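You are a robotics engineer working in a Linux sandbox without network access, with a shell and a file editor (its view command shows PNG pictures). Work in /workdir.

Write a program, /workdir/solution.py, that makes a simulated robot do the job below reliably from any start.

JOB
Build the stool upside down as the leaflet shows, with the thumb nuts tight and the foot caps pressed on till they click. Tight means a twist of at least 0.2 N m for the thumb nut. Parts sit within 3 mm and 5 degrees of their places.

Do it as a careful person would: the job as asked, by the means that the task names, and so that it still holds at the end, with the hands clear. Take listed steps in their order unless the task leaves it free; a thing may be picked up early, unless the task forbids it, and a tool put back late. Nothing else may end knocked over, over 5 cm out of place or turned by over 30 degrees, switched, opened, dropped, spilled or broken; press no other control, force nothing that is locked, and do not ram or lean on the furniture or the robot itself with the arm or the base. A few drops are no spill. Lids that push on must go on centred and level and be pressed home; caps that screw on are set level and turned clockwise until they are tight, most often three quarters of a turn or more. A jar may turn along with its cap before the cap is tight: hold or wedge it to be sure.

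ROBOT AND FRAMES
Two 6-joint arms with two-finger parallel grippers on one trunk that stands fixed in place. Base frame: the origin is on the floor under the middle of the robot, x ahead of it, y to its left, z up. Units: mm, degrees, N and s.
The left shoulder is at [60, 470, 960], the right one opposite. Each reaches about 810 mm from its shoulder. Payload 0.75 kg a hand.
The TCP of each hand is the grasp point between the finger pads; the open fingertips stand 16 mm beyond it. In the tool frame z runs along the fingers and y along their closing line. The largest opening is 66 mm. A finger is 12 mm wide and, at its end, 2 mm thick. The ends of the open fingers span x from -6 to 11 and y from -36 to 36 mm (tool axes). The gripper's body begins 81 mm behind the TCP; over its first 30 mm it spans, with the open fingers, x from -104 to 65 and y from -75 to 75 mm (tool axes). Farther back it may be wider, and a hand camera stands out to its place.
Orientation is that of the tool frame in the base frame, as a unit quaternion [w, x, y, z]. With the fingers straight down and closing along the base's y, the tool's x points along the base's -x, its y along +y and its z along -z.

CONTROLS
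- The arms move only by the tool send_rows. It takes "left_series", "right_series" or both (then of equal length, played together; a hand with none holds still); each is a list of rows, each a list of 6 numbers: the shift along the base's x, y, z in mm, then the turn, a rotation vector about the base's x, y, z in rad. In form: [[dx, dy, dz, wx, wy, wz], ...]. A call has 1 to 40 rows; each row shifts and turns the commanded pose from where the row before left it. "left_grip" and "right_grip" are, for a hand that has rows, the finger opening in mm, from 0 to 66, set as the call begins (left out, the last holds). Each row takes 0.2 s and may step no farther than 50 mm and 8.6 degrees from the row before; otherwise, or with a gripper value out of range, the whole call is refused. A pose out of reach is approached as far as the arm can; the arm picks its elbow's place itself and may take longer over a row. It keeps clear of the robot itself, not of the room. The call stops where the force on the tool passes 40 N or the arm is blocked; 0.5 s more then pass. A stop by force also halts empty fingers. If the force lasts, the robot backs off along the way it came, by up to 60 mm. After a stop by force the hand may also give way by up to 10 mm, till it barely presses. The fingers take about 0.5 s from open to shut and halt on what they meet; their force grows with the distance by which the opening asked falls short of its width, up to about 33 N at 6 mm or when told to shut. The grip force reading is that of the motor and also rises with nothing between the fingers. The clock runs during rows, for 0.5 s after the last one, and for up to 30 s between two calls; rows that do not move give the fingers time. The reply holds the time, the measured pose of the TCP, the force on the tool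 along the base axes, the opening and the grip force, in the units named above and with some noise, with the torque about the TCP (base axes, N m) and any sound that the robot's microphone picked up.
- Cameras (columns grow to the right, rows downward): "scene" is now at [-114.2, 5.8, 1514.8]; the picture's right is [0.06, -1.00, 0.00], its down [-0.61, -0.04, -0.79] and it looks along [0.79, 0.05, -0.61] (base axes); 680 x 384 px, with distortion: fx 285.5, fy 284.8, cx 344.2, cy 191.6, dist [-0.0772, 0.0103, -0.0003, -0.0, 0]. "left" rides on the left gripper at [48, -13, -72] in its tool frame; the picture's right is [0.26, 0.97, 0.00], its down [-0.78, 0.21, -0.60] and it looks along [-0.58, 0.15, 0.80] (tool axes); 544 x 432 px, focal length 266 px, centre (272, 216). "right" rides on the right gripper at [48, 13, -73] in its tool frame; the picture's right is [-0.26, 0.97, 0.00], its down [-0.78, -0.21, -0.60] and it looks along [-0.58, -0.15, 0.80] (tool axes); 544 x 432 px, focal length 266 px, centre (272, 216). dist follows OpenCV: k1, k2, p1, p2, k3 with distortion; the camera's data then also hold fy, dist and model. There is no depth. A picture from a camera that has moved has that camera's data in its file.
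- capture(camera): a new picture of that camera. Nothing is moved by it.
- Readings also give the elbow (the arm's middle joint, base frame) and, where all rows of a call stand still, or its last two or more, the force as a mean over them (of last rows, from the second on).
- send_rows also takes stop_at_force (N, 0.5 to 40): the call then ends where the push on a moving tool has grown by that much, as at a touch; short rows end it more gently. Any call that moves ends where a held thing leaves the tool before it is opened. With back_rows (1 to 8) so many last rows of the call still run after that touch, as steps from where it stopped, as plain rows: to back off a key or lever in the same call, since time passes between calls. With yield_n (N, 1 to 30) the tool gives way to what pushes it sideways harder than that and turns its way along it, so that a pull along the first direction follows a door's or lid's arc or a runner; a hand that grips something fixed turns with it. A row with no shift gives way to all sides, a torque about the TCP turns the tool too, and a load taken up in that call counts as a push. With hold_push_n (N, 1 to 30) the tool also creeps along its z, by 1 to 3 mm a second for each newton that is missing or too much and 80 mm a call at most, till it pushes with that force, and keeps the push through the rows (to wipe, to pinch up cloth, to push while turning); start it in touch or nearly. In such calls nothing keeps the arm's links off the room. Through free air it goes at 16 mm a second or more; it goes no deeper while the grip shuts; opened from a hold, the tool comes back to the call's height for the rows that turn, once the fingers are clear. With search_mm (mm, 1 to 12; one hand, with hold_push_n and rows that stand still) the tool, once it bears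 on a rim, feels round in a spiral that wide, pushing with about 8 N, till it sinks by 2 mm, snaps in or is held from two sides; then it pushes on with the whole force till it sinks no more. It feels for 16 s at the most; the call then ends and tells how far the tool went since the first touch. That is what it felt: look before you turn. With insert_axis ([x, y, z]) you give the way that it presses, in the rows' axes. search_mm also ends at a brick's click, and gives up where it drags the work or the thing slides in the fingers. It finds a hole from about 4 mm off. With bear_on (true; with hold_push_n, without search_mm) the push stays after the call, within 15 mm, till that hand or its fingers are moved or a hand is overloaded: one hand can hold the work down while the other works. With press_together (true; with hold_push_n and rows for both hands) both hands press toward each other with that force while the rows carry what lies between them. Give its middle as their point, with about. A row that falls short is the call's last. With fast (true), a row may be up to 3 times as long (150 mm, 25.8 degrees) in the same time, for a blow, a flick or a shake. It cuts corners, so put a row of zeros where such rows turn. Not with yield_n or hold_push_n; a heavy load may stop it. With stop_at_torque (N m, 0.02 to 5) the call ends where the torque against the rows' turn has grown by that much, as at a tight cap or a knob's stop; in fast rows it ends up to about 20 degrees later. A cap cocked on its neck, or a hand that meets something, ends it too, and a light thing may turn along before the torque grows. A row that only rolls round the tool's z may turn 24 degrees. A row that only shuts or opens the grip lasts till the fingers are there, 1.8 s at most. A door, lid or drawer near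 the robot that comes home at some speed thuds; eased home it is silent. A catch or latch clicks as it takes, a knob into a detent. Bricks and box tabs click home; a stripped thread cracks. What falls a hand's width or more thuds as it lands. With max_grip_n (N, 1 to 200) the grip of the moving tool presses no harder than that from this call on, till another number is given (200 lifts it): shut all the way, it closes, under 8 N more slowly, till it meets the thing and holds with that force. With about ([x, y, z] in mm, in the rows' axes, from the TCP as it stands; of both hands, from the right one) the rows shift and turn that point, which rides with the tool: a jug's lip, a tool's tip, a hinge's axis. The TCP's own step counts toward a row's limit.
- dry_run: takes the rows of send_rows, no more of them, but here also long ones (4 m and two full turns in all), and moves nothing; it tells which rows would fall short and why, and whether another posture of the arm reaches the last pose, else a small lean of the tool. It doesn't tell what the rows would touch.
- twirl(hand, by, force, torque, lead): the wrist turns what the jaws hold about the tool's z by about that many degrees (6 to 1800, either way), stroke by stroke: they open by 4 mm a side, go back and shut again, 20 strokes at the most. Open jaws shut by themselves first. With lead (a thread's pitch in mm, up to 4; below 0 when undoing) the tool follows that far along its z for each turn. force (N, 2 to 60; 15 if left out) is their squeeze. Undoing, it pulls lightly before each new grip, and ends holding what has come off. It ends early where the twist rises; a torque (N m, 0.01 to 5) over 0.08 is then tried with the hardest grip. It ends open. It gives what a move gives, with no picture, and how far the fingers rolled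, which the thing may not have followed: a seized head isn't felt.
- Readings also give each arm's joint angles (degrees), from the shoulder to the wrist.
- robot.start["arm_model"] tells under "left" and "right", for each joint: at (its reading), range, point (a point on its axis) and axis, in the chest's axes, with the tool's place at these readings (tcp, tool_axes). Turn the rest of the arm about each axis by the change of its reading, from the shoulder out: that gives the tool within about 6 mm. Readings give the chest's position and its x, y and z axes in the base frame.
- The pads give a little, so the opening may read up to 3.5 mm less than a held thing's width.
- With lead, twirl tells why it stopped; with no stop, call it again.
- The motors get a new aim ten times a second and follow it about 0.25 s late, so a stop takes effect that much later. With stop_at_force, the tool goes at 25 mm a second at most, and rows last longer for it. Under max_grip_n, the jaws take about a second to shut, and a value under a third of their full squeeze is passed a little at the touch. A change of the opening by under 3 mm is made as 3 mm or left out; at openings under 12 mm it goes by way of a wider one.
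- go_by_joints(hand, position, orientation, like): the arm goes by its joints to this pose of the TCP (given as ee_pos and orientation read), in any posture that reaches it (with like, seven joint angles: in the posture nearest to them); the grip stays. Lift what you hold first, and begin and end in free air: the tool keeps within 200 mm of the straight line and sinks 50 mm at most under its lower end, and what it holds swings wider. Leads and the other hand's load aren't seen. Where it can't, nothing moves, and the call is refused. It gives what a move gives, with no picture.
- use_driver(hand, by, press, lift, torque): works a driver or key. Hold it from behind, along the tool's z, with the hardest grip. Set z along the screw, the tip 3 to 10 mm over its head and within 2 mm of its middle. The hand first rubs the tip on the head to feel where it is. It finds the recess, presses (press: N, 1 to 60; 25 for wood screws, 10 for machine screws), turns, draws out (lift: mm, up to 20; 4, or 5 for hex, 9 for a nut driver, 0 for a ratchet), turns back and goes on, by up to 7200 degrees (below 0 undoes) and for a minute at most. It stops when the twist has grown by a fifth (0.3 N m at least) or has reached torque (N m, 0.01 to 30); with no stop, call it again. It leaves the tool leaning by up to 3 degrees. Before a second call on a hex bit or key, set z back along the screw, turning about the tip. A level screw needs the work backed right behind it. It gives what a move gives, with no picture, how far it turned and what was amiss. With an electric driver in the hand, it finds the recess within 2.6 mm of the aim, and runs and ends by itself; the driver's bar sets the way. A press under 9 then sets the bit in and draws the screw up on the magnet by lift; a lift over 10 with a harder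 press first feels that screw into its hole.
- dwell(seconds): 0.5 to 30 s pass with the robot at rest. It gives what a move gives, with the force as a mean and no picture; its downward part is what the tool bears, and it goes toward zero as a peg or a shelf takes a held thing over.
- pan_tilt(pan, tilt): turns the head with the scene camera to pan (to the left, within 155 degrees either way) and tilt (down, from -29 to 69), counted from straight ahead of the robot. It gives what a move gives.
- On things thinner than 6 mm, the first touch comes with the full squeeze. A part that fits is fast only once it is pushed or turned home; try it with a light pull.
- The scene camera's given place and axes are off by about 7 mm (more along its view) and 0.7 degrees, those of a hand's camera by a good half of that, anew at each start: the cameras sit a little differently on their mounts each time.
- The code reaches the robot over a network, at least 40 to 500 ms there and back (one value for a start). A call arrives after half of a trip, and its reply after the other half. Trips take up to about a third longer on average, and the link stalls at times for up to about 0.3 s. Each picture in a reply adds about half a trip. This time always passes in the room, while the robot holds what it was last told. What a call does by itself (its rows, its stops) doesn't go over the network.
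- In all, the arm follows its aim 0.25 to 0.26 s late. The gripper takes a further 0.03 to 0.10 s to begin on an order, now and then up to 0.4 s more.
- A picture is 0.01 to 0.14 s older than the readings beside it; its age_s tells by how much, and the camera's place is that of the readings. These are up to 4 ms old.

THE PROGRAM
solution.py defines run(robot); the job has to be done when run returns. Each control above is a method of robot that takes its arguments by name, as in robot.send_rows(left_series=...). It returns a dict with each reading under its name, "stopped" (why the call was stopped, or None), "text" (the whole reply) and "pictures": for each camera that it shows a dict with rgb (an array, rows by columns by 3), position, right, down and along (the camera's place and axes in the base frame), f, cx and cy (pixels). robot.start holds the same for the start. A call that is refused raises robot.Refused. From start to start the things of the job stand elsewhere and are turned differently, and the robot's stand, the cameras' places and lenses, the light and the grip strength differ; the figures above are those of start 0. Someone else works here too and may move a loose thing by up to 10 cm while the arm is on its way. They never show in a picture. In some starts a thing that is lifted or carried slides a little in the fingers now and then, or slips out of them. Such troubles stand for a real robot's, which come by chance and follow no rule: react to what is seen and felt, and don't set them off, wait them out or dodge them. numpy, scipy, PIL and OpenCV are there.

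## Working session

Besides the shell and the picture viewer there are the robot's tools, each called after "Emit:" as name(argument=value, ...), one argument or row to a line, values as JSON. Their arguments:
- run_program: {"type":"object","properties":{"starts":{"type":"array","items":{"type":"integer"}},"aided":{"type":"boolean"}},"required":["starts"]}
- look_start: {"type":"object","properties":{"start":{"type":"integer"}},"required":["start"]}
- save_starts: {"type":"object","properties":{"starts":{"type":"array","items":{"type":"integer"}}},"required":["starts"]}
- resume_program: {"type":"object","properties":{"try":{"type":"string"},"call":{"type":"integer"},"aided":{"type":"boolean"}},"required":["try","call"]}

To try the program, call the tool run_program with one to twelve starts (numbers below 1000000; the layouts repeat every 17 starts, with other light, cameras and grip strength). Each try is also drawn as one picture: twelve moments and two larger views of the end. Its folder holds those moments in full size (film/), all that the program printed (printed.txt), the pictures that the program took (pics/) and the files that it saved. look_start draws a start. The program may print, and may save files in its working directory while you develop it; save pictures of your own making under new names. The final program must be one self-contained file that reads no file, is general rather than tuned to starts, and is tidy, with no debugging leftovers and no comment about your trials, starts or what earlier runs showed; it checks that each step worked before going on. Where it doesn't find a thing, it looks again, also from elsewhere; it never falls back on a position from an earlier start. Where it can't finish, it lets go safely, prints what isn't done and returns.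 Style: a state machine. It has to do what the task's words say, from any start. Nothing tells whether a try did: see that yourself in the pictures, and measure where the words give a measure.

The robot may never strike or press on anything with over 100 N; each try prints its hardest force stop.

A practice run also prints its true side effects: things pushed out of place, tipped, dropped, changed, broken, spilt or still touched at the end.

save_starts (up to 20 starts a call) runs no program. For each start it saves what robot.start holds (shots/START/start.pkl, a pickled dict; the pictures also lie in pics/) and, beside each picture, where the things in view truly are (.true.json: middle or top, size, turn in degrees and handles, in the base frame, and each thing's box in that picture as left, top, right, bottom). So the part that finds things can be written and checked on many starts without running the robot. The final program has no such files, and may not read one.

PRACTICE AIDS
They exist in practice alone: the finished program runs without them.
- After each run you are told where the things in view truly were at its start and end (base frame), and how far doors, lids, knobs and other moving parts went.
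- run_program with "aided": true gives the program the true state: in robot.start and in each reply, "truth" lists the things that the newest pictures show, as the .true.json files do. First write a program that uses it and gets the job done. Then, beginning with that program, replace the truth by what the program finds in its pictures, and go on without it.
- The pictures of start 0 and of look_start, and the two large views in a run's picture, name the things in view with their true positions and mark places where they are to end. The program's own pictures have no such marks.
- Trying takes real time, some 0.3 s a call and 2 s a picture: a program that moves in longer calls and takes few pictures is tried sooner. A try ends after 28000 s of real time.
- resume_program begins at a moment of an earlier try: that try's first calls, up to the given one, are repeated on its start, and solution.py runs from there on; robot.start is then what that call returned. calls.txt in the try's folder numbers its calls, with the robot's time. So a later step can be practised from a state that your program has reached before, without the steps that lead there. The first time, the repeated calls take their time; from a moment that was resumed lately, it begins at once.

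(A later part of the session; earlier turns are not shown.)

```bash
cd /workdir; cat src/i_room.py src/j_cell.py
```

```text
# ---------------------------------------------------------------- keeping clear

ROBOT = Kind("robot", 0, [(-400, 190, -700, 700, 0, 835), (-60, 135, 400, 540, 835, 1020), (-60, 135, -540, -400, 835, 1020)])
FALLEN_LEG = Kind("fallen leg", 0, (-110, 110, -110, 110, -60, 165))
BODY_BEADS = [*((0, y, -97, 19) for y in np.linspace(-58, 58, 7)), (-80, 0, -118, 31), (-42, 0, -120, 26), (35, 0, -103, 22),
              (0, 0, -135, 38), (0, 0, -170, 36), (0, 0, -200, 38)]
FOREARM_SHARES, FOREARM_RADIUS = np.linspace(0.12, 0.85, 7), 30.0
DETOURS = grid((0, 60, 130, 220), (-90, 0, 90), (0, 40, 90, 150, 220))


def hand_beads(arm, width):
    """Spheres (x, y, z, radius) that fill the hand, in the tool's frame."""
    beads = [*BODY_BEADS, (48, -13 * arm.side, -83, 17)]
    for depth, side in itertools.product((1.3, 4.5, 9, 15, 22, 31, 42, 55, 70), (1, -1)):
        radius = 1.15 + 0.17 * depth
        for x in np.linspace(-1.9 - 0.363 * depth + radius, 8.2 + 0.2 * depth - radius, 3):
            beads.append((x, side * (width / 2 + 0.1 * depth + radius), 16.3 - depth, radius))
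    return np.array(beads)


def thing_beads(kind, pose):
    """Spheres that fill a thing at this pose."""
    beads = []
    for box in kind.boxes:
        radius = np.ptp(box, axis=1).min() / 2
        axes = [np.linspace(low + radius, high - radius, math.ceil((high - low - 2 * radius) / 20) + 1) for low, high in box]
        beads += [(*point, radius) for point in pose(grid(*axes))]
    return np.array(beads)


def past_ends(q, margin):
    """Whether a joint is nearer to the end of its range than this."""
    return ~np.all((q > JOINT_LOW + margin) & (q < JOINT_HIGH - margin), -1)


def awkwardness(q):
    """The cost of a posture: stretched out, with the wrist straight, or near a joint's end."""
    cost = beyond(-q[..., 2], -50, 12) + beyond(-q[..., 2], -28, 1.5) + beyond(-q[..., 4], -35, 7) + beyond(abs(q[..., 3]), 70, 30)
    cost += np.sum(beyond(q, JOINT_HIGH - 16, 4) + beyond(-q, -JOINT_LOW - 16, 4), -1)
    return np.where(np.isnan(cost), np.inf, cost)


class Room:
    """What stands in the way of an arm."""

    def __init__(self, solids, floor=-np.inf):
        self.solids, self.floor = solids, floor

    @staticmethod
    def of(world, without=None):
        standing = [(t.kind, t.place) for t in world.things if t is not without and not isinstance(t.bearer, Arm)]
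        standing += [(FALLEN_LEG, t.place) for t in world.fallen if t.kind is LEG and t is not without]
        return Room([(ROBOT, Pose()), *standing], world.table.place.t[2])

    def gaps(self, points):
        """How far each point is from the nearest thing, 100 mm at most."""
        flat = points.reshape(-1, 3)
        gaps = np.minimum(flat[:, 2] - self.floor, 100)
        for kind, place in self.solids:
            corners = place(kind.corners)
            near = np.arange(len(flat))
            for axis in (2, 1, 0):
                values = flat[near, axis]
                near = near[(values > corners[:, axis].min() - 70) & (values < corners[:, axis].max() + 70)]
            local = place.inv(flat[near])[:, None]
            out = np.maximum(kind.boxes[..., 0] - local, local - kind.boxes[..., 1])
            gaps[near] = np.minimum(gaps[near], np.min(np.linalg.norm(np.maximum(out, 0), axis=2) + np.minimum(out.max(2), 0), 1))
        return gaps.reshape(points.shape[:-1])

    def crowding(self, points, radii):
        """The cost of spheres lying nearer to things than is safe; the larger ones need more room."""
        want = 1.2 + 0.45 * radii
        short = np.max(1 - (self.gaps(points) - radii) / want, -1)
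        return beyond(short, 0, 0.35) + beyond(short, 0.85, 0.05)

    def rate(self, arm, q, beads):
        """The cost of each posture, with the hand and the forearm among the things."""
        cost = awkwardness(q)
        fair = cost < 25
        cost[fair] += self.crowding(*arm_beads(arm, q[fair], beads))
        return cost


def arm_beads(arm, q, beads):
    """The centres and radii of the spheres of the hand and the forearm."""
    links = Links(arm.shoulder, q)
    forearm = links.wrist[..., None, :] + FOREARM_SHARES[:, None] * (links.elbow - links.wrist)[..., None, :]
    return np.concatenate([links.tool(beads[:, :3]), forearm], -2), np.r_[beads[:, 3], np.full(len(FOREARM_SHARES), FOREARM_RADIUS)]


class Route:
    """A way for an arm from where it is to a pose of its tool, by two points at most that are raised or drawn in."""

    def __init__(self, world, arm, tool, grip=None, without=None):
        self.world, self.room, self.arm, held = world, Room.of(world, without), arm, arm.held
        self.beads = np.vstack([hand_beads(arm, max(arm.width, grip or 0)), *([thing_beads(held.kind, held.pose)] if held else [])])
        self.upright = held.pose.r[:, 2] if held and held.kind is LEG and held.place.lean < 15 else None
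        start, goal = arm.q + arm.errors[OFFSETS], arm.joints_for(tool, None) + arm.errors[OFFSETS]
        lowest = start[1] if arm.pinned(start) else -np.inf
        highest = max(goal[1], lowest) if arm.pinned(goal) else np.inf
        outs, ins = self._detours(start, lowest, highest), self._detours(goal, lowest, highest)
        leaving, arriving = self._cost(self._between(start, outs, 9)), self._cost(self._between(ins, goal, 9))
        tips = [Links(arm.shoulder, q).tool.t for q in (outs, ins)]
        least = leaving[:, None] + arriving + np.linalg.norm(tips[0][:, None] - tips[1], axis=2)
        best, corners = np.inf, (start, goal)
        for i, j in np.transpose(np.unravel_index(np.argsort(least, axis=None)[:400], least.shape)):
            if least[i, j] > 0.8 * best:
                break
            cost = leaving[i] + arriving[j] + self._cost(self._between(outs[i], ins[j], self._count(outs[i], ins[j], 3.0)))
            if cost < best:
                best, corners = cost, (start, outs[i], ins[j], goal)
        path = np.vstack([self._between(a, b, self._count(a, b, 1.0)) for a, b in zip(corners, corners[1:])])
        self.q = np.array(arm.within_strength(path - arm.errors[OFFSETS])) + arm.errors[OFFSETS]
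        self.steps, self.gaps = self._measure(self.q)
        dbg("  route", arm.name[0], "to", tool.t, "q", self.q[-1].round(), "length %.0f least gap %.1f" % (self.steps.sum(), self.gaps.min()))  #DBG
        if self.gaps.min() < min(self.gaps[0], self.gaps[-1], 2) - 1:
            raise NoWay("no free way")

    def _detours(self, q, lowest, highest):
        shoulder = self.arm.shoulder
        tool = Links(shoulder, q).tool
        shifts = DETOURS[1:] @ about(2, heading(shoulder - tool.t)).T
        found = solve_joints(shoulder, Pose(np.tile(tool.r, (len(shifts), 1, 1)), tool.t + shifts), q)
        found = with_shoulder_at(shoulder, found, np.clip(found[:, 1], lowest, highest))
        found = found[awkwardness(found) < 12 + awkwardness(q)]
        return np.vstack([q, found[np.unique((found / 2).round(), axis=0, return_index=True)[1]]])

    @staticmethod
    def _count(a, b, degrees):
        return int(np.max(abs(b - a) * (1, 1, 1, 0.5, 0.5, 0.3)) / degrees) + 3

    def _between(self, a, b, count):
        """Postures from a to b, with the wrist turned so that what has to stay upright does."""
        q = a[..., None, :] + np.linspace(0, 1, count)[:, None] * (b - a)[..., None, :]
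        if self.upright is None:
            return q
        links = Links(self.arm.shoulder, q)
        up = links.tool.r @ self.upright
        righting = unit(np.cross(up, Z)) * np.arccos(np.minimum(up[..., 2:], 1))
        r = turn(righting.reshape(-1, 3)).reshape(links.tool.r.shape) @ links.tool.r
        righted = solve_joints(self.arm.shoulder, Pose(r, links.wrist + HAND * r[..., 2]), q)
        return np.where(np.isnan(righted), q, righted)

    def _measure(self, q):
        points, radii = arm_beads(self.arm, q, self.beads)
        return np.linalg.norm(np.diff(points, axis=-3), axis=-1).max(-1), np.min(self.room.gaps(points) - radii, -1)

    def _cost(self, q):
        steps, gaps = self._measure(q)
        readings = q - self.arm.errors[OFFSETS]
        danger = beyond(-gaps, -30, 10) + 8 * beyond(-gaps, -10, 3) + 0.2 * awkwardness(readings) + 100 * past_ends(readings, 6)
        if self.arm.held:
            load = Links(self.arm.shoulder, q).tool(self.arm.held.pose.t)
            danger += beyond(load[..., 2], TABLE_Z + 90, 70) + np.minimum(beyond(-self.world.inside_table(load), -80, 40), 6)
        beyond_strength = np.maximum(-np.diff(q[..., 1]), 0) * self.arm.pinned(q[..., 1:, :])
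        return np.sum(steps * (1 + (danger[..., 1:] + danger[..., :-1]) / 2) + 2000 * beyond_strength, -1)

    def path(self):
        """The joint readings for each row: slow near things and at both ends."""
        way = np.r_[0, np.cumsum(self.steps)]
        speed = np.clip(10 + 0.9 * ndimage.minimum_filter1d(self.gaps, 9), 12, 48 if self.upright is None else 32)
        speed = np.minimum(speed, 5 + np.sqrt(22 * np.minimum(way, way[-1] - way)))
        times = np.r_[0, np.cumsum(2 * self.steps / (speed[1:] + speed[:-1]))]
        marks = np.linspace(0, times[-1], int(times[-1]) + 2)[1:]
        return list(np.transpose([np.interp(marks, times, angles) for angles in self.q.T]) - self.arm.errors[OFFSETS])


# ---------------------------------------------------------------- moving and looking

FINE = spread((0.4, 0.4, 1.5), 0.8)
CREEP = {small: np.r_[shift, 0.1, shift, np.radians([0.3, 1, 0.3])] for small, shift in ((False, 0.4), (True, 0.2))}


class Cell:
    """The robot, its moves and its pictures."""

    def __init__(self, robot):
        self.robot, self.world = robot, World()
        self.belief = self.world.belief
        self.arms = [Arm(name, robot.start, self.belief) for name in SIDES]
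        self.head, self.heard, self.picture, self.support = None, "", None, {}

    def take_in(self, reply):
        for arm in self.arms:
            arm.read(reply)
        self.heard += "".join(line for line in reply["text"].splitlines() if line.startswith("heard"))
        return reply

    def heard_click(self):
        return "snap" in self.heard or "click" in self.heard

    def aim_anew(self, arm, q=None):
        """Sets the arm's command outright, by default so that it rests where it is."""
        q = arm.q if q is None else q
        arm.aim = q - arm.band(q)[0]
        tool = Links(arm.shoulder, arm.aim).tool
        x, y, z, w = Rotation.from_matrix(tool.r).as_quat().tolist()
        self.take_in(self.robot.go_by_joints(hand=arm.name, position=tool.t.tolist(), orientation=[w, x, y, z],
                                             like=np.insert(arm.aim * arm.signs, 2, 0).tolist()))

    def play(self, arm, rows, grip=None, **options):
        """Sends rows to one arm and returns the reply."""
        if grip is not None:
            options[arm.name + "_grip"] = float(np.clip(grip, 0, 66))
        for first in range(0, len(rows), 40):
            reply = self.take_in(self.robot.send_rows(**{arm.name + "_series": rows[first:first + 40]}, **options))
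            if reply["stopped"] or "out of reach" in reply["text"]:
                reply["stopped"] = reply["stopped"] or "out of reach"
                self.aim_anew(arm)
                break
        return reply

    def send(self, arm, aims, grip=None):
        """Leads the command through these aims."""
        stopped = self.play(arm, arm.rows(aims), grip)["stopped"]
        if stopped and "blocked" in stopped and arm.load > 3 and not arm.sliding and arm.burden(arm.q) > arm.strength - 0.8:
            arm.strength = min(arm.strength, arm.burden(arm.q) - 0.3)
        if stopped:
            raise Upset(stopped)

    def follow(self, arm, path, grip=None, free=True):
        """Takes the joints through these angles, one set for each row."""
        path = arm.within_strength(path)
        if past_ends(np.array(path), -1).any():
            raise NoWay("out of reach")
        aims = arm.aims_along(path)
        before = ([arm.q] + path)[max(len(path) - 3, 0)]
        arm.ripple[:], arm.parked = 0, False
        self.send(arm, aims + aims[-1:], grip)
        dbg("  follow", arm.name[0], len(path), "miss", arm.q - path[-1], "F", arm.force)  #DBG
        if free and abs(arm.q - path[-1]).max() > 4:
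            self.aim_anew(arm)
            raise Upset("the arm was held up")
        if free:
            arm.learn(before + arm.q - path[-1] if len(path) > 1 else before, 0.25)

    def nudge(self, arm, shift, free=True):
        """Shifts the command without turning it, which the motors follow more finely."""
        before = arm.q
        aim = solve_joints(arm.shoulder, Links(arm.shoulder, arm.aim).tool.shifted(shift), arm.aim)
        if np.isnan(aim).any():
            raise NoWay("out of reach")
        self.send(arm, [aim, aim])
        if free:
            arm.learn(before, 0.0)

    def line(self, arm, goal, step=20.0, grip=None, free=True):
        """Moves the tool straight to this pose, easing in at the end."""
        start, q, path = arm.place, arm.q, []
        twist = goal.minus(start)
        count = int(1.5 * max(np.linalg.norm(twist[:3]) / step, np.linalg.norm(twist[3:]) * 250 / step)) + 1
        for share in np.sin(np.arange(1, count + 1) / count * np.pi / 2):
            q = arm.joints_for(start.nudged(twist * share), q)
            path.append(q)
        self.follow(arm, path, grip, free)

    def slide(self, arm, goal):
        """Slides what the arm holds, a little at a time, over the table, which bears the weight that the shoulder cannot."""
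        start, twist = arm.held.place, goal.minus(arm.held.place)
        count, arm.sliding = int(max(np.linalg.norm(twist[:3]) / 35, np.linalg.norm(twist[3:]) / 0.3)) + 1, True
        try:
            for step in range(1, count + 1):
                self.line(arm, start.nudged(twist * step / count).shifted(Z) * arm.held.pose.inv, 9, free=False)
                self.look(arm)
        finally:
            arm.sliding = False

    def travel(self, arm, goal, grip=None):
        """Takes the tool to this pose round whatever is in the way, with the other arm parked."""
        for other in self.arms:
            if other is not arm:
                self.park(other)
        self.follow(arm, Route(self.world, arm, goal, grip).path(), grip)

    def park(self, arm):
        if not arm.parked:
            self.follow(arm, Route(self.world, arm, Pose(about(2, 20 * arm.side) @ DOWN, (300, 600 * arm.side, 1060))).path())
            arm.parked = True

    def steer(self, arm, frame, move, tolerance, free=True):
        """Makes a small move with a frame on the tool."""
        now = arm.place * frame
        shift, expected = arm.shift_for(now.t, move, tolerance)
        if not free or abs((expected - move) / tolerance).max() < 0.85:
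            self.nudge(arm, shift, free)
            dbg("  nudge", D(move), "by", shift, "exp", D(expected), "got", D((arm.place * frame).minus(now)))  #DBG
        else:
            rates = arm.true_links(arm.q)[0].rates(now.t) / tolerance[:, None]
            turns = np.linalg.solve(rates.T @ rates + 0.5 * np.eye(6), rates.T @ (move / tolerance))
            if turns[1] < 0 and arm.pinned(arm.q):
                rates[:, 1] = 0
                turns = np.linalg.solve(rates.T @ rates + 0.5 * np.eye(6), rates.T @ (move / tolerance))
            self.follow(arm, [arm.q + turns])
            dbg("  joints", D(move), "got", D((arm.place * frame).minus(now)))  #DBG

    def settle(self, arm, frame, goal, tolerance, tries=5):
        """Brings a frame on the tool to its goal, unless it comes to bear on something."""
        for _ in range(tries):
            miss = goal.minus(arm.place * frame)
            if np.all(abs(miss) < tolerance) or miss[2] < 0 and arm.bears:
                break
            self.steer(arm, frame, miss, tolerance)

    def feel_in(self, arm, frame, goal, depth):
        """Sinks the mouth of a hole over what is to go into it, whose top is at the goal. Tells whether it seems to be in."""
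        touches = 0
        for _ in range(16):
            now = arm.place * frame
            move = np.r_[goal.t - now.t, 0, 0, 0]
            height, aside, pent = -move[2], np.linalg.norm(move[:2]), arm.pent_up(now.t)[2]
            dbg("  feel", D(now.minus(goal)), "pent", arm.pent_up(now.t))  #DBG
            touches += height < 0.3 or pent < -1.5 and height < 2
            if height < -depth or touches > 5:
                break
            if pent < -1.5 and height < 1.2 or pent < -4:
                move[2] = min(-3 - pent, 0)
            elif aside > (0.6 if height > 0.3 else 1.4):
                move[2] = -max(0.4 * (height - 1), 0.3)
            else:
                move[2] = -height - 4
            self.steer(arm, frame, move, FINE, free=False)
        return height < -depth

    def search_in(self, arm, force):
        """Lets the arm feel round for the way in, and press down with this force. Tells whether it found it."""
        stopped = self.play(arm, [[0.0] * 6] * 3, hold_push_n=force, search_mm=4, insert_axis=[0, 0, -1])["stopped"]
        if not stopped:
            self.aim_anew(arm)
        return bool(stopped)

    def lower(self, arm, frame, goal, press=0.0):
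        """Lowers a frame on the tool to its goal, or till so much of the way is pent up, or till it sinks no more."""
        heights = [np.inf] * 5
        for _ in range(14):
            now = arm.place * frame
            move = np.r_[goal.t - now.t, 0, 0, 0]
            height, pent = -move[2], -arm.pent_up(now.t)[2]
            dbg("  lower", D(now.minus(goal)), "pent", arm.pent_up(now.t), "F", arm.force)  #DBG
            stalled = heights[-3 if height < 2.5 else -5] - height < 0.6
            if stalled or pent > (press if height < 1.5 else press + 5) or height < (-2.5 if press else 0.8):
                break
            heights.append(height)
            move[2] = -np.clip(max(height, 0) + 1.3 * press - pent, 1.5, 7)
            self.steer(arm, frame, move, FINE, free=False)

    def push(self, arm, point, force):
        """Presses straight down with a point of the tool, from where the arm stands."""
        arm.load, arm.load_at = -force, point
        middle, slack = arm.band(arm.q)
        arm.load = 0.0
        aim = arm.q - middle + slack * (0, 0.5, 0, 0, 0, 0)
        self.send(arm, [arm.aim + (aim - arm.aim) * share for share in (0.4, 0.7, 1, 1)])

    def grip(self, arm, width):
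        self.send(arm, [arm.aim] * 3, width)

    def look(self, arm, reach=400.0):
        """Takes a picture with the hand's camera and learns from it. Returns the support of the things in it."""
        picture = arm.develop(self.robot.capture(camera=arm.name)["pictures"][arm.name])
        before = arm.place, arm.held and arm.held.pose  #DBG
        if arm.held:
            self.belief.loosen(arm.held, CREEP[arm.held.kind.small], GRIP)
        support = self.world.study(picture, arm.camera, reach)
        if arm.held and support.get(arm.held, 1) < (0.3 if arm.held.kind in (NUT, CAP) else 0.55):
            support[arm.held] = self.world.find_in_hand(picture, arm, HANDLING[arm.held.kind].play, support[arm.held])
        dbg("  look", arm.name[0], D(arm.place.minus(before[0])), " ".join("%s %.2f" % (t.kind.name[:4], s) for t, s in support.items()), *(("| held", support.get(arm.held), D(arm.held.pose.minus(before[1]))) if arm.held else ()))  #DBG
        dbg_look(self, picture, list(support), support)  #DBG
        self.picture, self.support = picture, support
        return support

    def overlook(self):
        """Takes a picture of the whole table with the head's camera and learns from it."""
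        if self.head is None:
            self.take_in(self.robot.pan_tilt(pan=0, tilt=52))
        picture = Picture(self.robot.capture(camera="scene")["pictures"]["scene"])
        if self.head is None:
            self.head = Thing(picture.given)
            self.belief.add(self.head, spread(5, 0.5))
            self.world.chart(picture)
        picture.pose = self.head.place
        for arm in self.arms:
            links = arm.true_links(arm.q)[0]
            block = grid(*[(-1, 1)] * 3)
            for ends, radius in (((links.shoulder, links.elbow), 55), ((links.elbow, links.wrist), 45)):
                picture.cover(picture.blocked, np.vstack([end + radius * block for end in ends]))
            picture.cover(picture.blocked, arm.place(np.vstack([grid((-104, 65), (-75, 75), (-200, -80)), grid([3], (-40, 40), [16])])))
        support = self.world.study(picture, self.head, 1500)
        dbg("  overlook", " ".join("%s %.2f" % (t.kind.name[:4], s) for t, s in support.items()))  #DBG
        dbg_look(self, picture, list(support), support)  #DBG
        return picture
```

```bash
cd /workdir; cat src/b_pic.py src/f_find.py
```

```text
# ---------------------------------------------------------------- pictures

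TABLE_CHROMA = np.array([-0.17, -0.10])


class Picture:
    """A pinhole picture, with the likelihood of each material at each pixel."""

    def __init__(self, data, cast=None):
        self.f = float(data["f"])
        self.centre = np.array([data["cx"], data["cy"]]) - 0.5
        axes = np.array([data["right"], data["down"], data["along"]], float).T
        self.given = Pose(Rotation.from_matrix(axes).as_matrix(), data["position"])
        self.pose = self.given
        rgb = np.asarray(data["rgb"])
        self.size = np.array(rgb.shape[1::-1])
        if data.get("dist") is not None:
            lens = np.array([[self.f, 0, self.centre[0]], [0, data.get("fy", self.f), self.centre[1]], [0, 0, 1]])
            ideal = lens.copy()
            ideal[1, 1] = self.f
            rgb = cv2.undistort(rgb, lens, np.asarray(data["dist"], float), None, ideal)
        self.rgb = rgb.astype(np.float32)
        self.smooth = cv2.GaussianBlur(self.rgb, (0, 0), 0.6)
        self.blocked, self.claimed = np.zeros((2,) + rgb.shape[:2], np.uint8)
        self.blurred = {}
        self._sort_colours(cast)

    def _sort_colours(self, cast):
        soft = cv2.GaussianBlur(self.rgb, (0, 0), 0.9) + 4
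        chroma = np.log(soft[..., [0, 2]] / soft[..., 1:2])
        self.grey = soft.mean(2)
        guess = TABLE_CHROMA + ((0.0, -0.09) if cast is None else cast)
        lit = (self.grey > 45) & (chroma[..., 0] < guess[0] + 0.09)
        greens = chroma[lit & (np.linalg.norm(chroma - guess, axis=2) < 0.17)]
        self.cast = guess - TABLE_CHROMA
        if len(greens) > 4000:
            guess = np.median(greens, 0)
            self.cast = np.median(greens[np.linalg.norm(greens - guess, axis=1) < 0.07], 0) - TABLE_CHROMA
        red, blue = np.moveaxis(chroma - self.cast.astype(np.float32), 2, 0)
        green = sigmoid((-red - 0.075) / 0.02)
        self.bluish = blue > 0.08
        wood = sigmoid((red - 0.10) / 0.025) * sigmoid((red + 0.52 * blue) / 0.018)
        gold = sigmoid((-blue - 0.17) / 0.03) * sigmoid((red + 0.03) / 0.025) * (1 - wood)
        neutral = np.clip(1 - green - wood - gold, 0, 1)
        self.level = float(np.percentile(self.grey[green > 0.5], 70)) if np.sum(green > 0.5) > 4000 else 110.0
        light = np.clip(np.log(4 * self.grey / self.level) / 1.5, 0, 1)
        hued = np.maximum(green, (wood + gold) * sigmoid((self.grey - 24) / 2))
        self.paint = {"green": green, "wood": wood, "gold": gold, "steel": neutral * (0.3 + 0.7 * light),
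                      "bright": neutral * (0.3 + 0.7 * np.log(np.maximum(4 * self.grey / self.level, 1))),
                      "black": (1 - hued) * (1 - 0.5 * light ** 2), "dark": -np.log(self.grey) / 1.2}

    def shade(self, paint, blur):
        if (paint, blur) not in self.blurred:
            self.blurred[paint, blur] = cv2.GaussianBlur(self.paint[paint], (0, 0), blur)
        return self.blurred[paint, blur]

    def project(self, points, pose=None):
        seen = (pose or self.pose).inv(points)
        return seen[..., :2] / np.maximum(seen[..., 2:], 1e-3) * self.f + self.centre

    def rays(self, pixels):
        flat = (np.asarray(pixels, float) - self.centre) / self.f
        return np.concatenate([flat, np.ones_like(flat[..., :1])], -1) @ self.pose.r.T

    def on_level(self, pixels, z):
        rays = self.rays(pixels)
        return self.pose.t + rays * ((z - self.pose.t[2]) / np.minimum(rays[..., 2:], -1e-3))

    def shows(self, pixels, margin=3):
        inside = np.all((pixels > margin) & (pixels < self.size - 1 - margin), -1)
        return inside & (read_at(self.blocked, pixels) == 0)

    def cover(self, mask, corners, margin=2):
        """Marks in the mask what a convex thing with these corners covers."""
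        seen = self.pose.inv(corners)
        if np.sum(seen[:, 2] > 5) < 3:
            return
        seen[:, 2] = np.maximum(seen[:, 2], 5)
        hull = cv2.convexHull(np.clip(self.project(self.pose(seen)), -2e4, 2e4).round().astype(np.int32))
        cv2.fillConvexPoly(mask, hull, 1)
        cv2.polylines(mask, [hull], True, 1, 2 * margin + 1)

    def seek(self, pixels, normals, outline, paint, reach):
        """How far along each normal the edge lies, and how far that is to be trusted."""
        steps = np.arange(-reach - 4, reach + 4.01, 0.5)
        line = pixels[:, None] + steps[None, :, None] * normals[:, None]
        across = normals[:, None, ::-1] * (0.9, -0.9)
        colour = sum(read_at(self.smooth, line + k * across) for k in (-1, 0, 1)) / 3
        slope = np.linalg.norm(np.gradient(colour, 0.5, axis=1), axis=2)
        strength = slope / np.sqrt(colour.mean(2) + 20)
        inner = np.cumsum(read_at(self.paint[paint], line), 1)
        drop = np.zeros_like(inner)
        drop[:, 6:-6] = (2 * inner[:, 6:-6] - inner[:, :-12] - inner[:, 12:]) / 6
        peak = (slope >= np.roll(slope, 1, 1)) & (slope > np.roll(slope, -1, 1)) & (abs(steps) <= reach)
        clear = strength / (strength + 0.8)
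        merit = np.where(outline[:, None], np.clip(drop - 0.12, 0, 0.6) / 0.6 * np.sqrt(clear), 0.7 * clear * (strength > 0.3))
        merit = merit * peak * (1 - 0.5 * (steps / reach) ** 2)
        best = np.clip(merit.argmax(1), 2, len(steps) - 3)
        rows = np.arange(len(pixels))
        before, top, after = (slope[rows, best + k] for k in (-2, 0, 2))
        shift = steps[best] + np.clip(0.5 * (after - before) / np.maximum(2 * top - before - after, 1e-6), -0.5, 0.5)
        usable = self.shows(pixels + normals * shift[:, None])
        return shift, merit[rows, best] * usable


def read_at(image, pixels):
    flat = np.asarray(pixels, np.float32).reshape(-1, 2)
    count = len(flat)
    padded = np.zeros((count // 1024 + 1, 1024, 2), np.float32)
    padded.reshape(-1, 2)[:count] = flat
    values = cv2.remap(image, padded, None, cv2.INTER_LINEAR, borderMode=cv2.BORDER_REPLICATE)
    return values.reshape((-1,) + image.shape[2:])[:count].reshape(np.shape(pixels)[:-1] + image.shape[2:])


# ---------------------------------------------------------------- spotting things in a picture

def tint(picture, paint, points):
    """From 1 where the picture shows this paint at these points to -1 where it shows another; 0 where it can't tell."""
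    pixels = picture.project(points)
    shade = read_at(picture.paint[paint], pixels) * (read_at(picture.claimed, pixels) == 0)
    return np.clip(3 * shade - 1, -1, 1) * picture.shows(pixels)


def claim(picture, things, margin=1):
    """Sets aside the pixels that these things account for."""
    picture.claimed[:] = 0
    for thing in things:
        for box in thing.kind.boxes:
            picture.cover(picture.claimed, thing.place(grid(*box)), margin)


def likeness(picture, kind, pose):
    """How well the colours in the picture suit a thing at this pose, up to 1."""
    return (tint(picture, kind.paint, pose(kind.inside)).mean(-1) - tint(picture, kind.paint, pose(kind.outside)).mean(-1)) / 2


def contrast(picture, kind, near, poses, reach):
    """For each of many poses near one, how well the colour changes across the thing's outline, within so many pixels."""
    total = np.zeros(poses.t.shape[:-1])
    for paint, points, normals in Edges(picture, kind.shape, near, 2, step=5.0).rims:
        pixels = picture.project(poses(points))
        inner, outer = (read_at(picture.shade(paint, reach / 2.5), pixels + side * reach * normals / 2) for side in (-1, 1))
        total += np.sum((inner - outer) * picture.shows(pixels), -1)
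    return total


def hunt(picture, things, moves, low, high):
    """Of the moves made from numbers between these bounds, the one after which the things' outlines suit the picture best."""
    dice, found = np.random.default_rng(0), Pose()
    tries = dice.uniform(low, high, (3000, len(low)))
    for reach in (9, 6, 4, 2.5):
        moved = moves(tries)
        best = np.argsort(-sum(contrast(picture, t.kind, found * t.place, moved * t.place, reach) for t in things))[:int(8 * reach)]
        found = moved[best[0]]
        tries = np.clip(dice.normal(tries[dice.choice(best, 1500)], reach * np.subtract(high, low) / 200), low, high)
    return found


def shine(picture, kind, pose):
    """How much lighter than its surroundings a thing at this pose is, as a logarithm."""
    inside, outside = (np.median(read_at(picture.grey, picture.project(pose(points)))) for points in (kind.inside, kind.outside))
    return math.log(inside / outside)


def spot(picture, kind, area, level, least):
    """Likely poses of upright things of this kind in an area (x0, x1, y0, y1) at this height, the likeliest first."""
    probes = np.vstack([kind.inside, kind.outside])
    weights = np.r_[np.full(len(kind.inside), 0.5 / len(kind.inside)), np.full(len(kind.outside), -0.5 / len(kind.outside))]
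    radius = np.linalg.norm(probes[:, :2], axis=1).max()
    step = float(np.clip(radius / 30, 2.5, 5))
    pad = int(radius / step) + 1
    xs, ys = (np.arange(low - pad * step, high + pad * step, step) for low, high in np.reshape(area, (2, 2)))
    floor = np.stack(np.meshgrid(xs, ys, [level], indexing="ij"), -1)[:, :, 0]
    layers = {z: tint(picture, kind.paint, floor + z * Z).astype(np.float32) for z in np.unique(probes[:, 2])}
    rows, columns = len(xs) - 2 * pad, len(ys) - 2 * pad
    yaws = np.arange(0, kind.period, math.degrees(2 * step / radius)) if radius > 40 else np.zeros(1)
    best, best_yaw = np.full((2, rows, columns), -1, np.float32)
    for yaw in yaws:
        places = np.round(probes @ about(2, yaw).T[:, :2] / step).astype(int) + pad
        total = np.zeros((rows, columns), np.float32)
        for (i, j), z, weight in zip(places, probes[:, 2], weights.tolist()):
            total += weight * layers[z][i:i + rows, j:j + columns]
        best_yaw[total > best] = yaw
        best = np.maximum(best, total)
    found = []
    apart = 1.4 * np.min(np.ptp(kind.corners, axis=0)[:2]) / 2 + 4
    for i, j in sorted(np.argwhere((best == ndimage.maximum_filter(best, 5)) & (best > least)), key=lambda k: -best[tuple(k)]):
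        pose = Pose.flat(*floor[i + pad, j + pad], best_yaw[i, j])
        if all(np.linalg.norm(pose.t - other.t) > apart for other in found):
            found.append(pose)
    return found


def fit_alone(pictures, kind, pose, sigmas, screens=(), pivot=None):
    """Fits one shape, free by so much in the pivot's frame, to pictures whose cameras are known.
    Returns its pose, its support, and how close the fit is."""
    start, pivot = pose, pivot or Pose(None, pose.t)
    root = np.linalg.inv(carried(pivot.r, pose.t - pivot.t) * np.maximum(sigmas, 1e-5))
    prior = root.T @ root
    for reach in (5, 3, 2, 2):
        found = [(Edges(picture, kind.shape, pose, reach, screens, 2.0), picture) for picture in pictures]
        found = [(edges, picture) for edges, picture in found if edges.expected >= 12 and len(edges.points) >= 5]
        if not found:
            return pose, 0.0, 0.0
        for scale in (0.5, 0.3):
            normal, pull = map(sum, zip(*(edges.equations(picture, pose, reach * scale) for edges, picture in found)))
            pose = pose.nudged(-np.linalg.solve(normal + prior, pull + prior @ pose.minus(start)))
    return pose, *np.mean([(edges.support(picture, pose), edges.closeness(picture, pose)) for edges, picture in found], 0)


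def blots(picture, kind, level):
    """The middles, at this height, of the unclaimed patches of a thing's paint that are not too large or small for it."""
    mask = (picture.paint[kind.paint] > 0.45) & (picture.claimed == 0) & (picture.blocked == 0)
    _, _, stats, pixels = cv2.connectedComponentsWithStats(cv2.morphologyEx(mask.astype(np.uint8), cv2.MORPH_OPEN, np.ones((2, 2))))
    points = picture.on_level(pixels[1:], level)
    scale = picture.pose.inv(points)[:, 2] / picture.f
    areas, spans = stats[1:, cv2.CC_STAT_AREA] * scale ** 2, stats[1:, 2:4].max(1) * scale
    if kind.small:
        return points[(areas > (25 if kind is WASHER else 130)) & (spans > 11) & (spans < 75)]
    return points[(areas > 600) & (spans > 35) & (spans < 330)]


def unclaimed(picture, kind, near, blur):
    """Where the picture shows the thing's paint and nothing accounts for it, blurred by so many mm at this point."""
    paint = picture.paint[kind.paint] * (picture.claimed == 0) * (picture.blocked == 0)
    return cv2.GaussianBlur(paint.astype(np.float32), (0, 0), picture.f * blur / np.linalg.norm(near - picture.pose.t))


def centre_of_blot(pictures, kind, near):
    """The point near this one at which all the pictures show an unclaimed patch of the thing's paint."""
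    points, score = near + grid(range(-24, 25, 2), range(-24, 25, 2), range(-20, 31, 2)), 0
    for picture in pictures:
        inner, outer = (unclaimed(picture, kind, near, share * kind.radius) for share in (0.4, 1.1))
        score += read_at(inner - outer, picture.project(points))
    return points[np.argmax(score)]


def size_up(pictures, kind, centre, screens, room):
    """The way in which a small thing most likely lies about this point: how close it fits, its support and its pose.
    It has to rest on something in the room; with no room given, it is upright on a stud."""
    found = []
    for stances in kind.stances[:None if room else 1]:
        tries = []
        for stance in stances:
            place = Pose(stance, centre) * Pose(None, -kind.middle)
            moved = place.shifted(grid(range(-4, 5, 2), range(-4, 5, 2), range(-8, 7, 2)))
            score = sum(contrast(picture, kind, place, moved, 4) for picture in pictures)
            tries.append((score.max(), Pose(stance, moved.t[np.argmax(score)])))
        for _, place in sorted(tries, key=lambda option: -option[0])[:12]:
            fits = [fit_alone([picture], kind, place, spread(1.2, 0, 5), screens, Pose(None, place(kind.middle))) for picture in pictures]
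            place = place.nudged(np.mean([fit[0].minus(place) for fit in fits], 0) * (1, 1, 1, 0, 0, 1))
            doubt = 0.02 * (round(place.lean) % 90 > 0) + (beyond(abs(room.gaps(place(kind.hull)).min()), 1.5, 9) if room else 0)
            found.append((np.mean([fit[2] for fit in fits]) - doubt, np.mean([fit[1] for fit in fits]), place))
    size_up.all = sorted(found, key=lambda option: -option[0])  #DBG
    return max(found, key=lambda option: option[0])


def locate(pictures, kind, near, screens, floor):
    """The way in which a large thing most likely lies near this point: how close it fits, its support and its pose."""
    dice, beads = np.random.default_rng(0), thing_beads(kind, Pose())
    headings, spins = dice.uniform(0, 360, (2, 1, 12000))
    r = about(2, headings) @ about(1, (115 if kind is LEG else 45) * dice.random(12000) ** 2) @ about(2, spins)
    centre = beads[:, 3] @ beads[:, :3] / beads[:, 3].sum()
    t = np.r_[near[:2], floor] + dice.normal(0, (30, 30, 20), r.shape[:-1])
    for stage, blur in enumerate(np.geomspace(16, 2.5, 14)):
        t[..., 2] = np.maximum(t[..., 2], floor - ((kind.corners - centre) @ r[..., 2, :, None]).min((-2, -1)))
        points = Pose(r, t)(beads[:, :3] - centre)
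        score = sum(np.sqrt(read_at(unclaimed(p, kind, near, blur), p.project(points))) for p in pictures) @ beads[:, 3]
        if stage:
            rows = np.argsort(-score.max(1))[:60 - 4 * stage]
            best = rows, score[rows].argmax(1)
        else:
            best = 0, np.argsort(-score[0])[:60]
        r, t = r[best], t[best]
        places, steps = Pose(r, t) * Pose(None, -centre), dice.normal(0, 0.6 * blur, (len(t), 80, 6)) * np.linspace(0, 1.5, 80)[:, None]
        r, t = turn(steps[..., 3:].reshape(-1, 3) / 60).reshape(len(t), -1, 3, 3) @ r[:, None], t[:, None] + steps[..., :3]

    def refined(place, tilt):
        place, support, closeness = fit_alone(pictures, kind, place, spread(6, tilt, 8), screens, Pose(None, place(centre)))
        return closeness + 0.04 * (tilt < 1), support, place, tilt

    level = [places[k].levelled(centre) * Pose.flat(*kind.middle, yaw) * Pose(None, -kind.middle)
             for k in range(2) for yaw in ((0, 90, 180, 270) if kind is LEG else (0,))]
    fits = [refined(places[k], 8) for k in range(len(t))] + [refined(place, 0.02) for place in level]
    for count in (5, 3, 2, 2, 1):
        fits = [refined(*fit[2:]) for fit in sorted(fits, key=lambda fit: -fit[0])[:count]]
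    return fits[0][:3]


def hole_depth(picture, pose):
    """How much darker the middle of a nut's top is than the face around it."""
    ring, middle = (read_at(picture.paint["dark"], picture.project(pose(along(circle(r), NUT_TOP, 12)))) for r in (8, 1.2))
    return np.percentile(middle, 70) - np.percentile(ring, 75)


def coarse_turn(picture, things, reach):
    """The turn of the camera, of so many degrees at most, after which the colours suit these things best; and if they do."""
    best = np.zeros(3)
    for step in (reach / 5, reach / 20):
        turns = best + np.radians(step) * grid(*[range(-5, 6)] * 3)
        moved = Pose(turn(turns).swapaxes(-1, -2), picture.pose.t) * Pose(None, -picture.pose.t)
        score = sum(likeness(picture, t.kind, moved * t.place) * len(t.kind.inside) for t in things)
        best = turns[np.argmax(score - 150 * np.sum(turns ** 2, 1))]
    return best, score.max() > 30


def table_top(picture):
    """Which pixels show the green table top, or something that stands before it."""
    green = ((picture.paint["green"] > 0.5) & ~picture.bluish & (picture.grey > 0.3 * picture.level)).astype(np.uint8)
    _, labels, stats, _ = cv2.connectedComponentsWithStats(cv2.morphologyEx(green, cv2.MORPH_OPEN, np.ones((5, 5))))
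    areas, top = stats[1:, cv2.CC_STAT_AREA], np.zeros_like(green)
    if len(areas):
        pixels = np.argwhere(np.isin(labels, 1 + np.flatnonzero(areas > 0.3 * areas.max())))[:, ::-1]
        cv2.fillConvexPoly(top, cv2.convexHull(pixels.astype(np.int32)), 1)
    return top > 0


def table_outline(picture):
    """The lines that bound the table top, each as its outward normal and offset."""
    corners = cv2.convexHull(np.argwhere(table_top(picture))[:, ::-1].astype(np.int32))[:, 0]
    return spatial.ConvexHull(picture.on_level(corners, TABLE_Z)[:, :2]).equations


def grain(picture, seat):
    """Above zero where the wood's grain runs along the seat's x, below where it runs along its y."""
    marks = np.arange(-120.0, 121, 3)
    pixels = picture.project(seat(grid(marks, marks, [SEAT_TOP]))).reshape(len(marks), -1, 2)
    shade = cv2.GaussianBlur(read_at(picture.paint["dark"], pixels), (0, 0), 0.8)
    shown = ndimage.binary_erosion(picture.shows(pixels), iterations=3)
    if shown.sum() < 1000:
        return 0.0
    along_x, along_y = (np.median(abs(slope[shown])) for slope in np.gradient(shade))
    return np.log(along_y / along_x) * shown.mean()
```

```bash
cd /workdir; cat dev/all.py; cat dev/ed.py; grep -n "SEARCH\|RECOVER\|overlook" runs/035_start223/dbg.txt | head -20 | cut -c1-160
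```

```text
# common dev imports
__name__='lib'
for _m in ('inhand','views'):
    exec(open(f'/workdir/dev/{_m}.py').read().replace("exec(open('/workdir/dev/lib.py').read())","") if _m=='views' else open(f'/workdir/dev/{_m}.py').read())
def sub(p,*pairs):
    p='/workdir/src/'+p+'.py' if '/' not in p else p
    s=open(p).read()
    for a,b in pairs:
        assert s.count(a)==1,(p,a,s.count(a))
        s=s.replace(a,b)
    open(p,'w').write(s)
20:   6   11.5   overlook seat 0.57 wash 0.62 leg 0.58 leg 0.60 leg 0.67 leg 0.68 stra 0.56
851: 415  726.5 === SEARCH cpu 58 06:32:59
862: 417  733.0   overlook seat 0.81 wash 0.49 leg 0.73 leg 0.79 leg 0.62 leg 0.76 stra 0.69 cap 0.50 nut 0.44 cap 0.45 nut 0.00 stra 0.60 cap 0.50 wash 0.12 nu
898: 428  758.4 === RECOVER cpu 60 06:33:27
909: 433  769.9   overlook seat 0.79 wash 0.46 leg 0.72 leg 0.77 leg 0.62 leg 0.77 stra 0.69 cap 0.35 nut 0.36 cap 0.50 stra 0.57 cap 0.45 nut 0.21 nut 0.12 was
```

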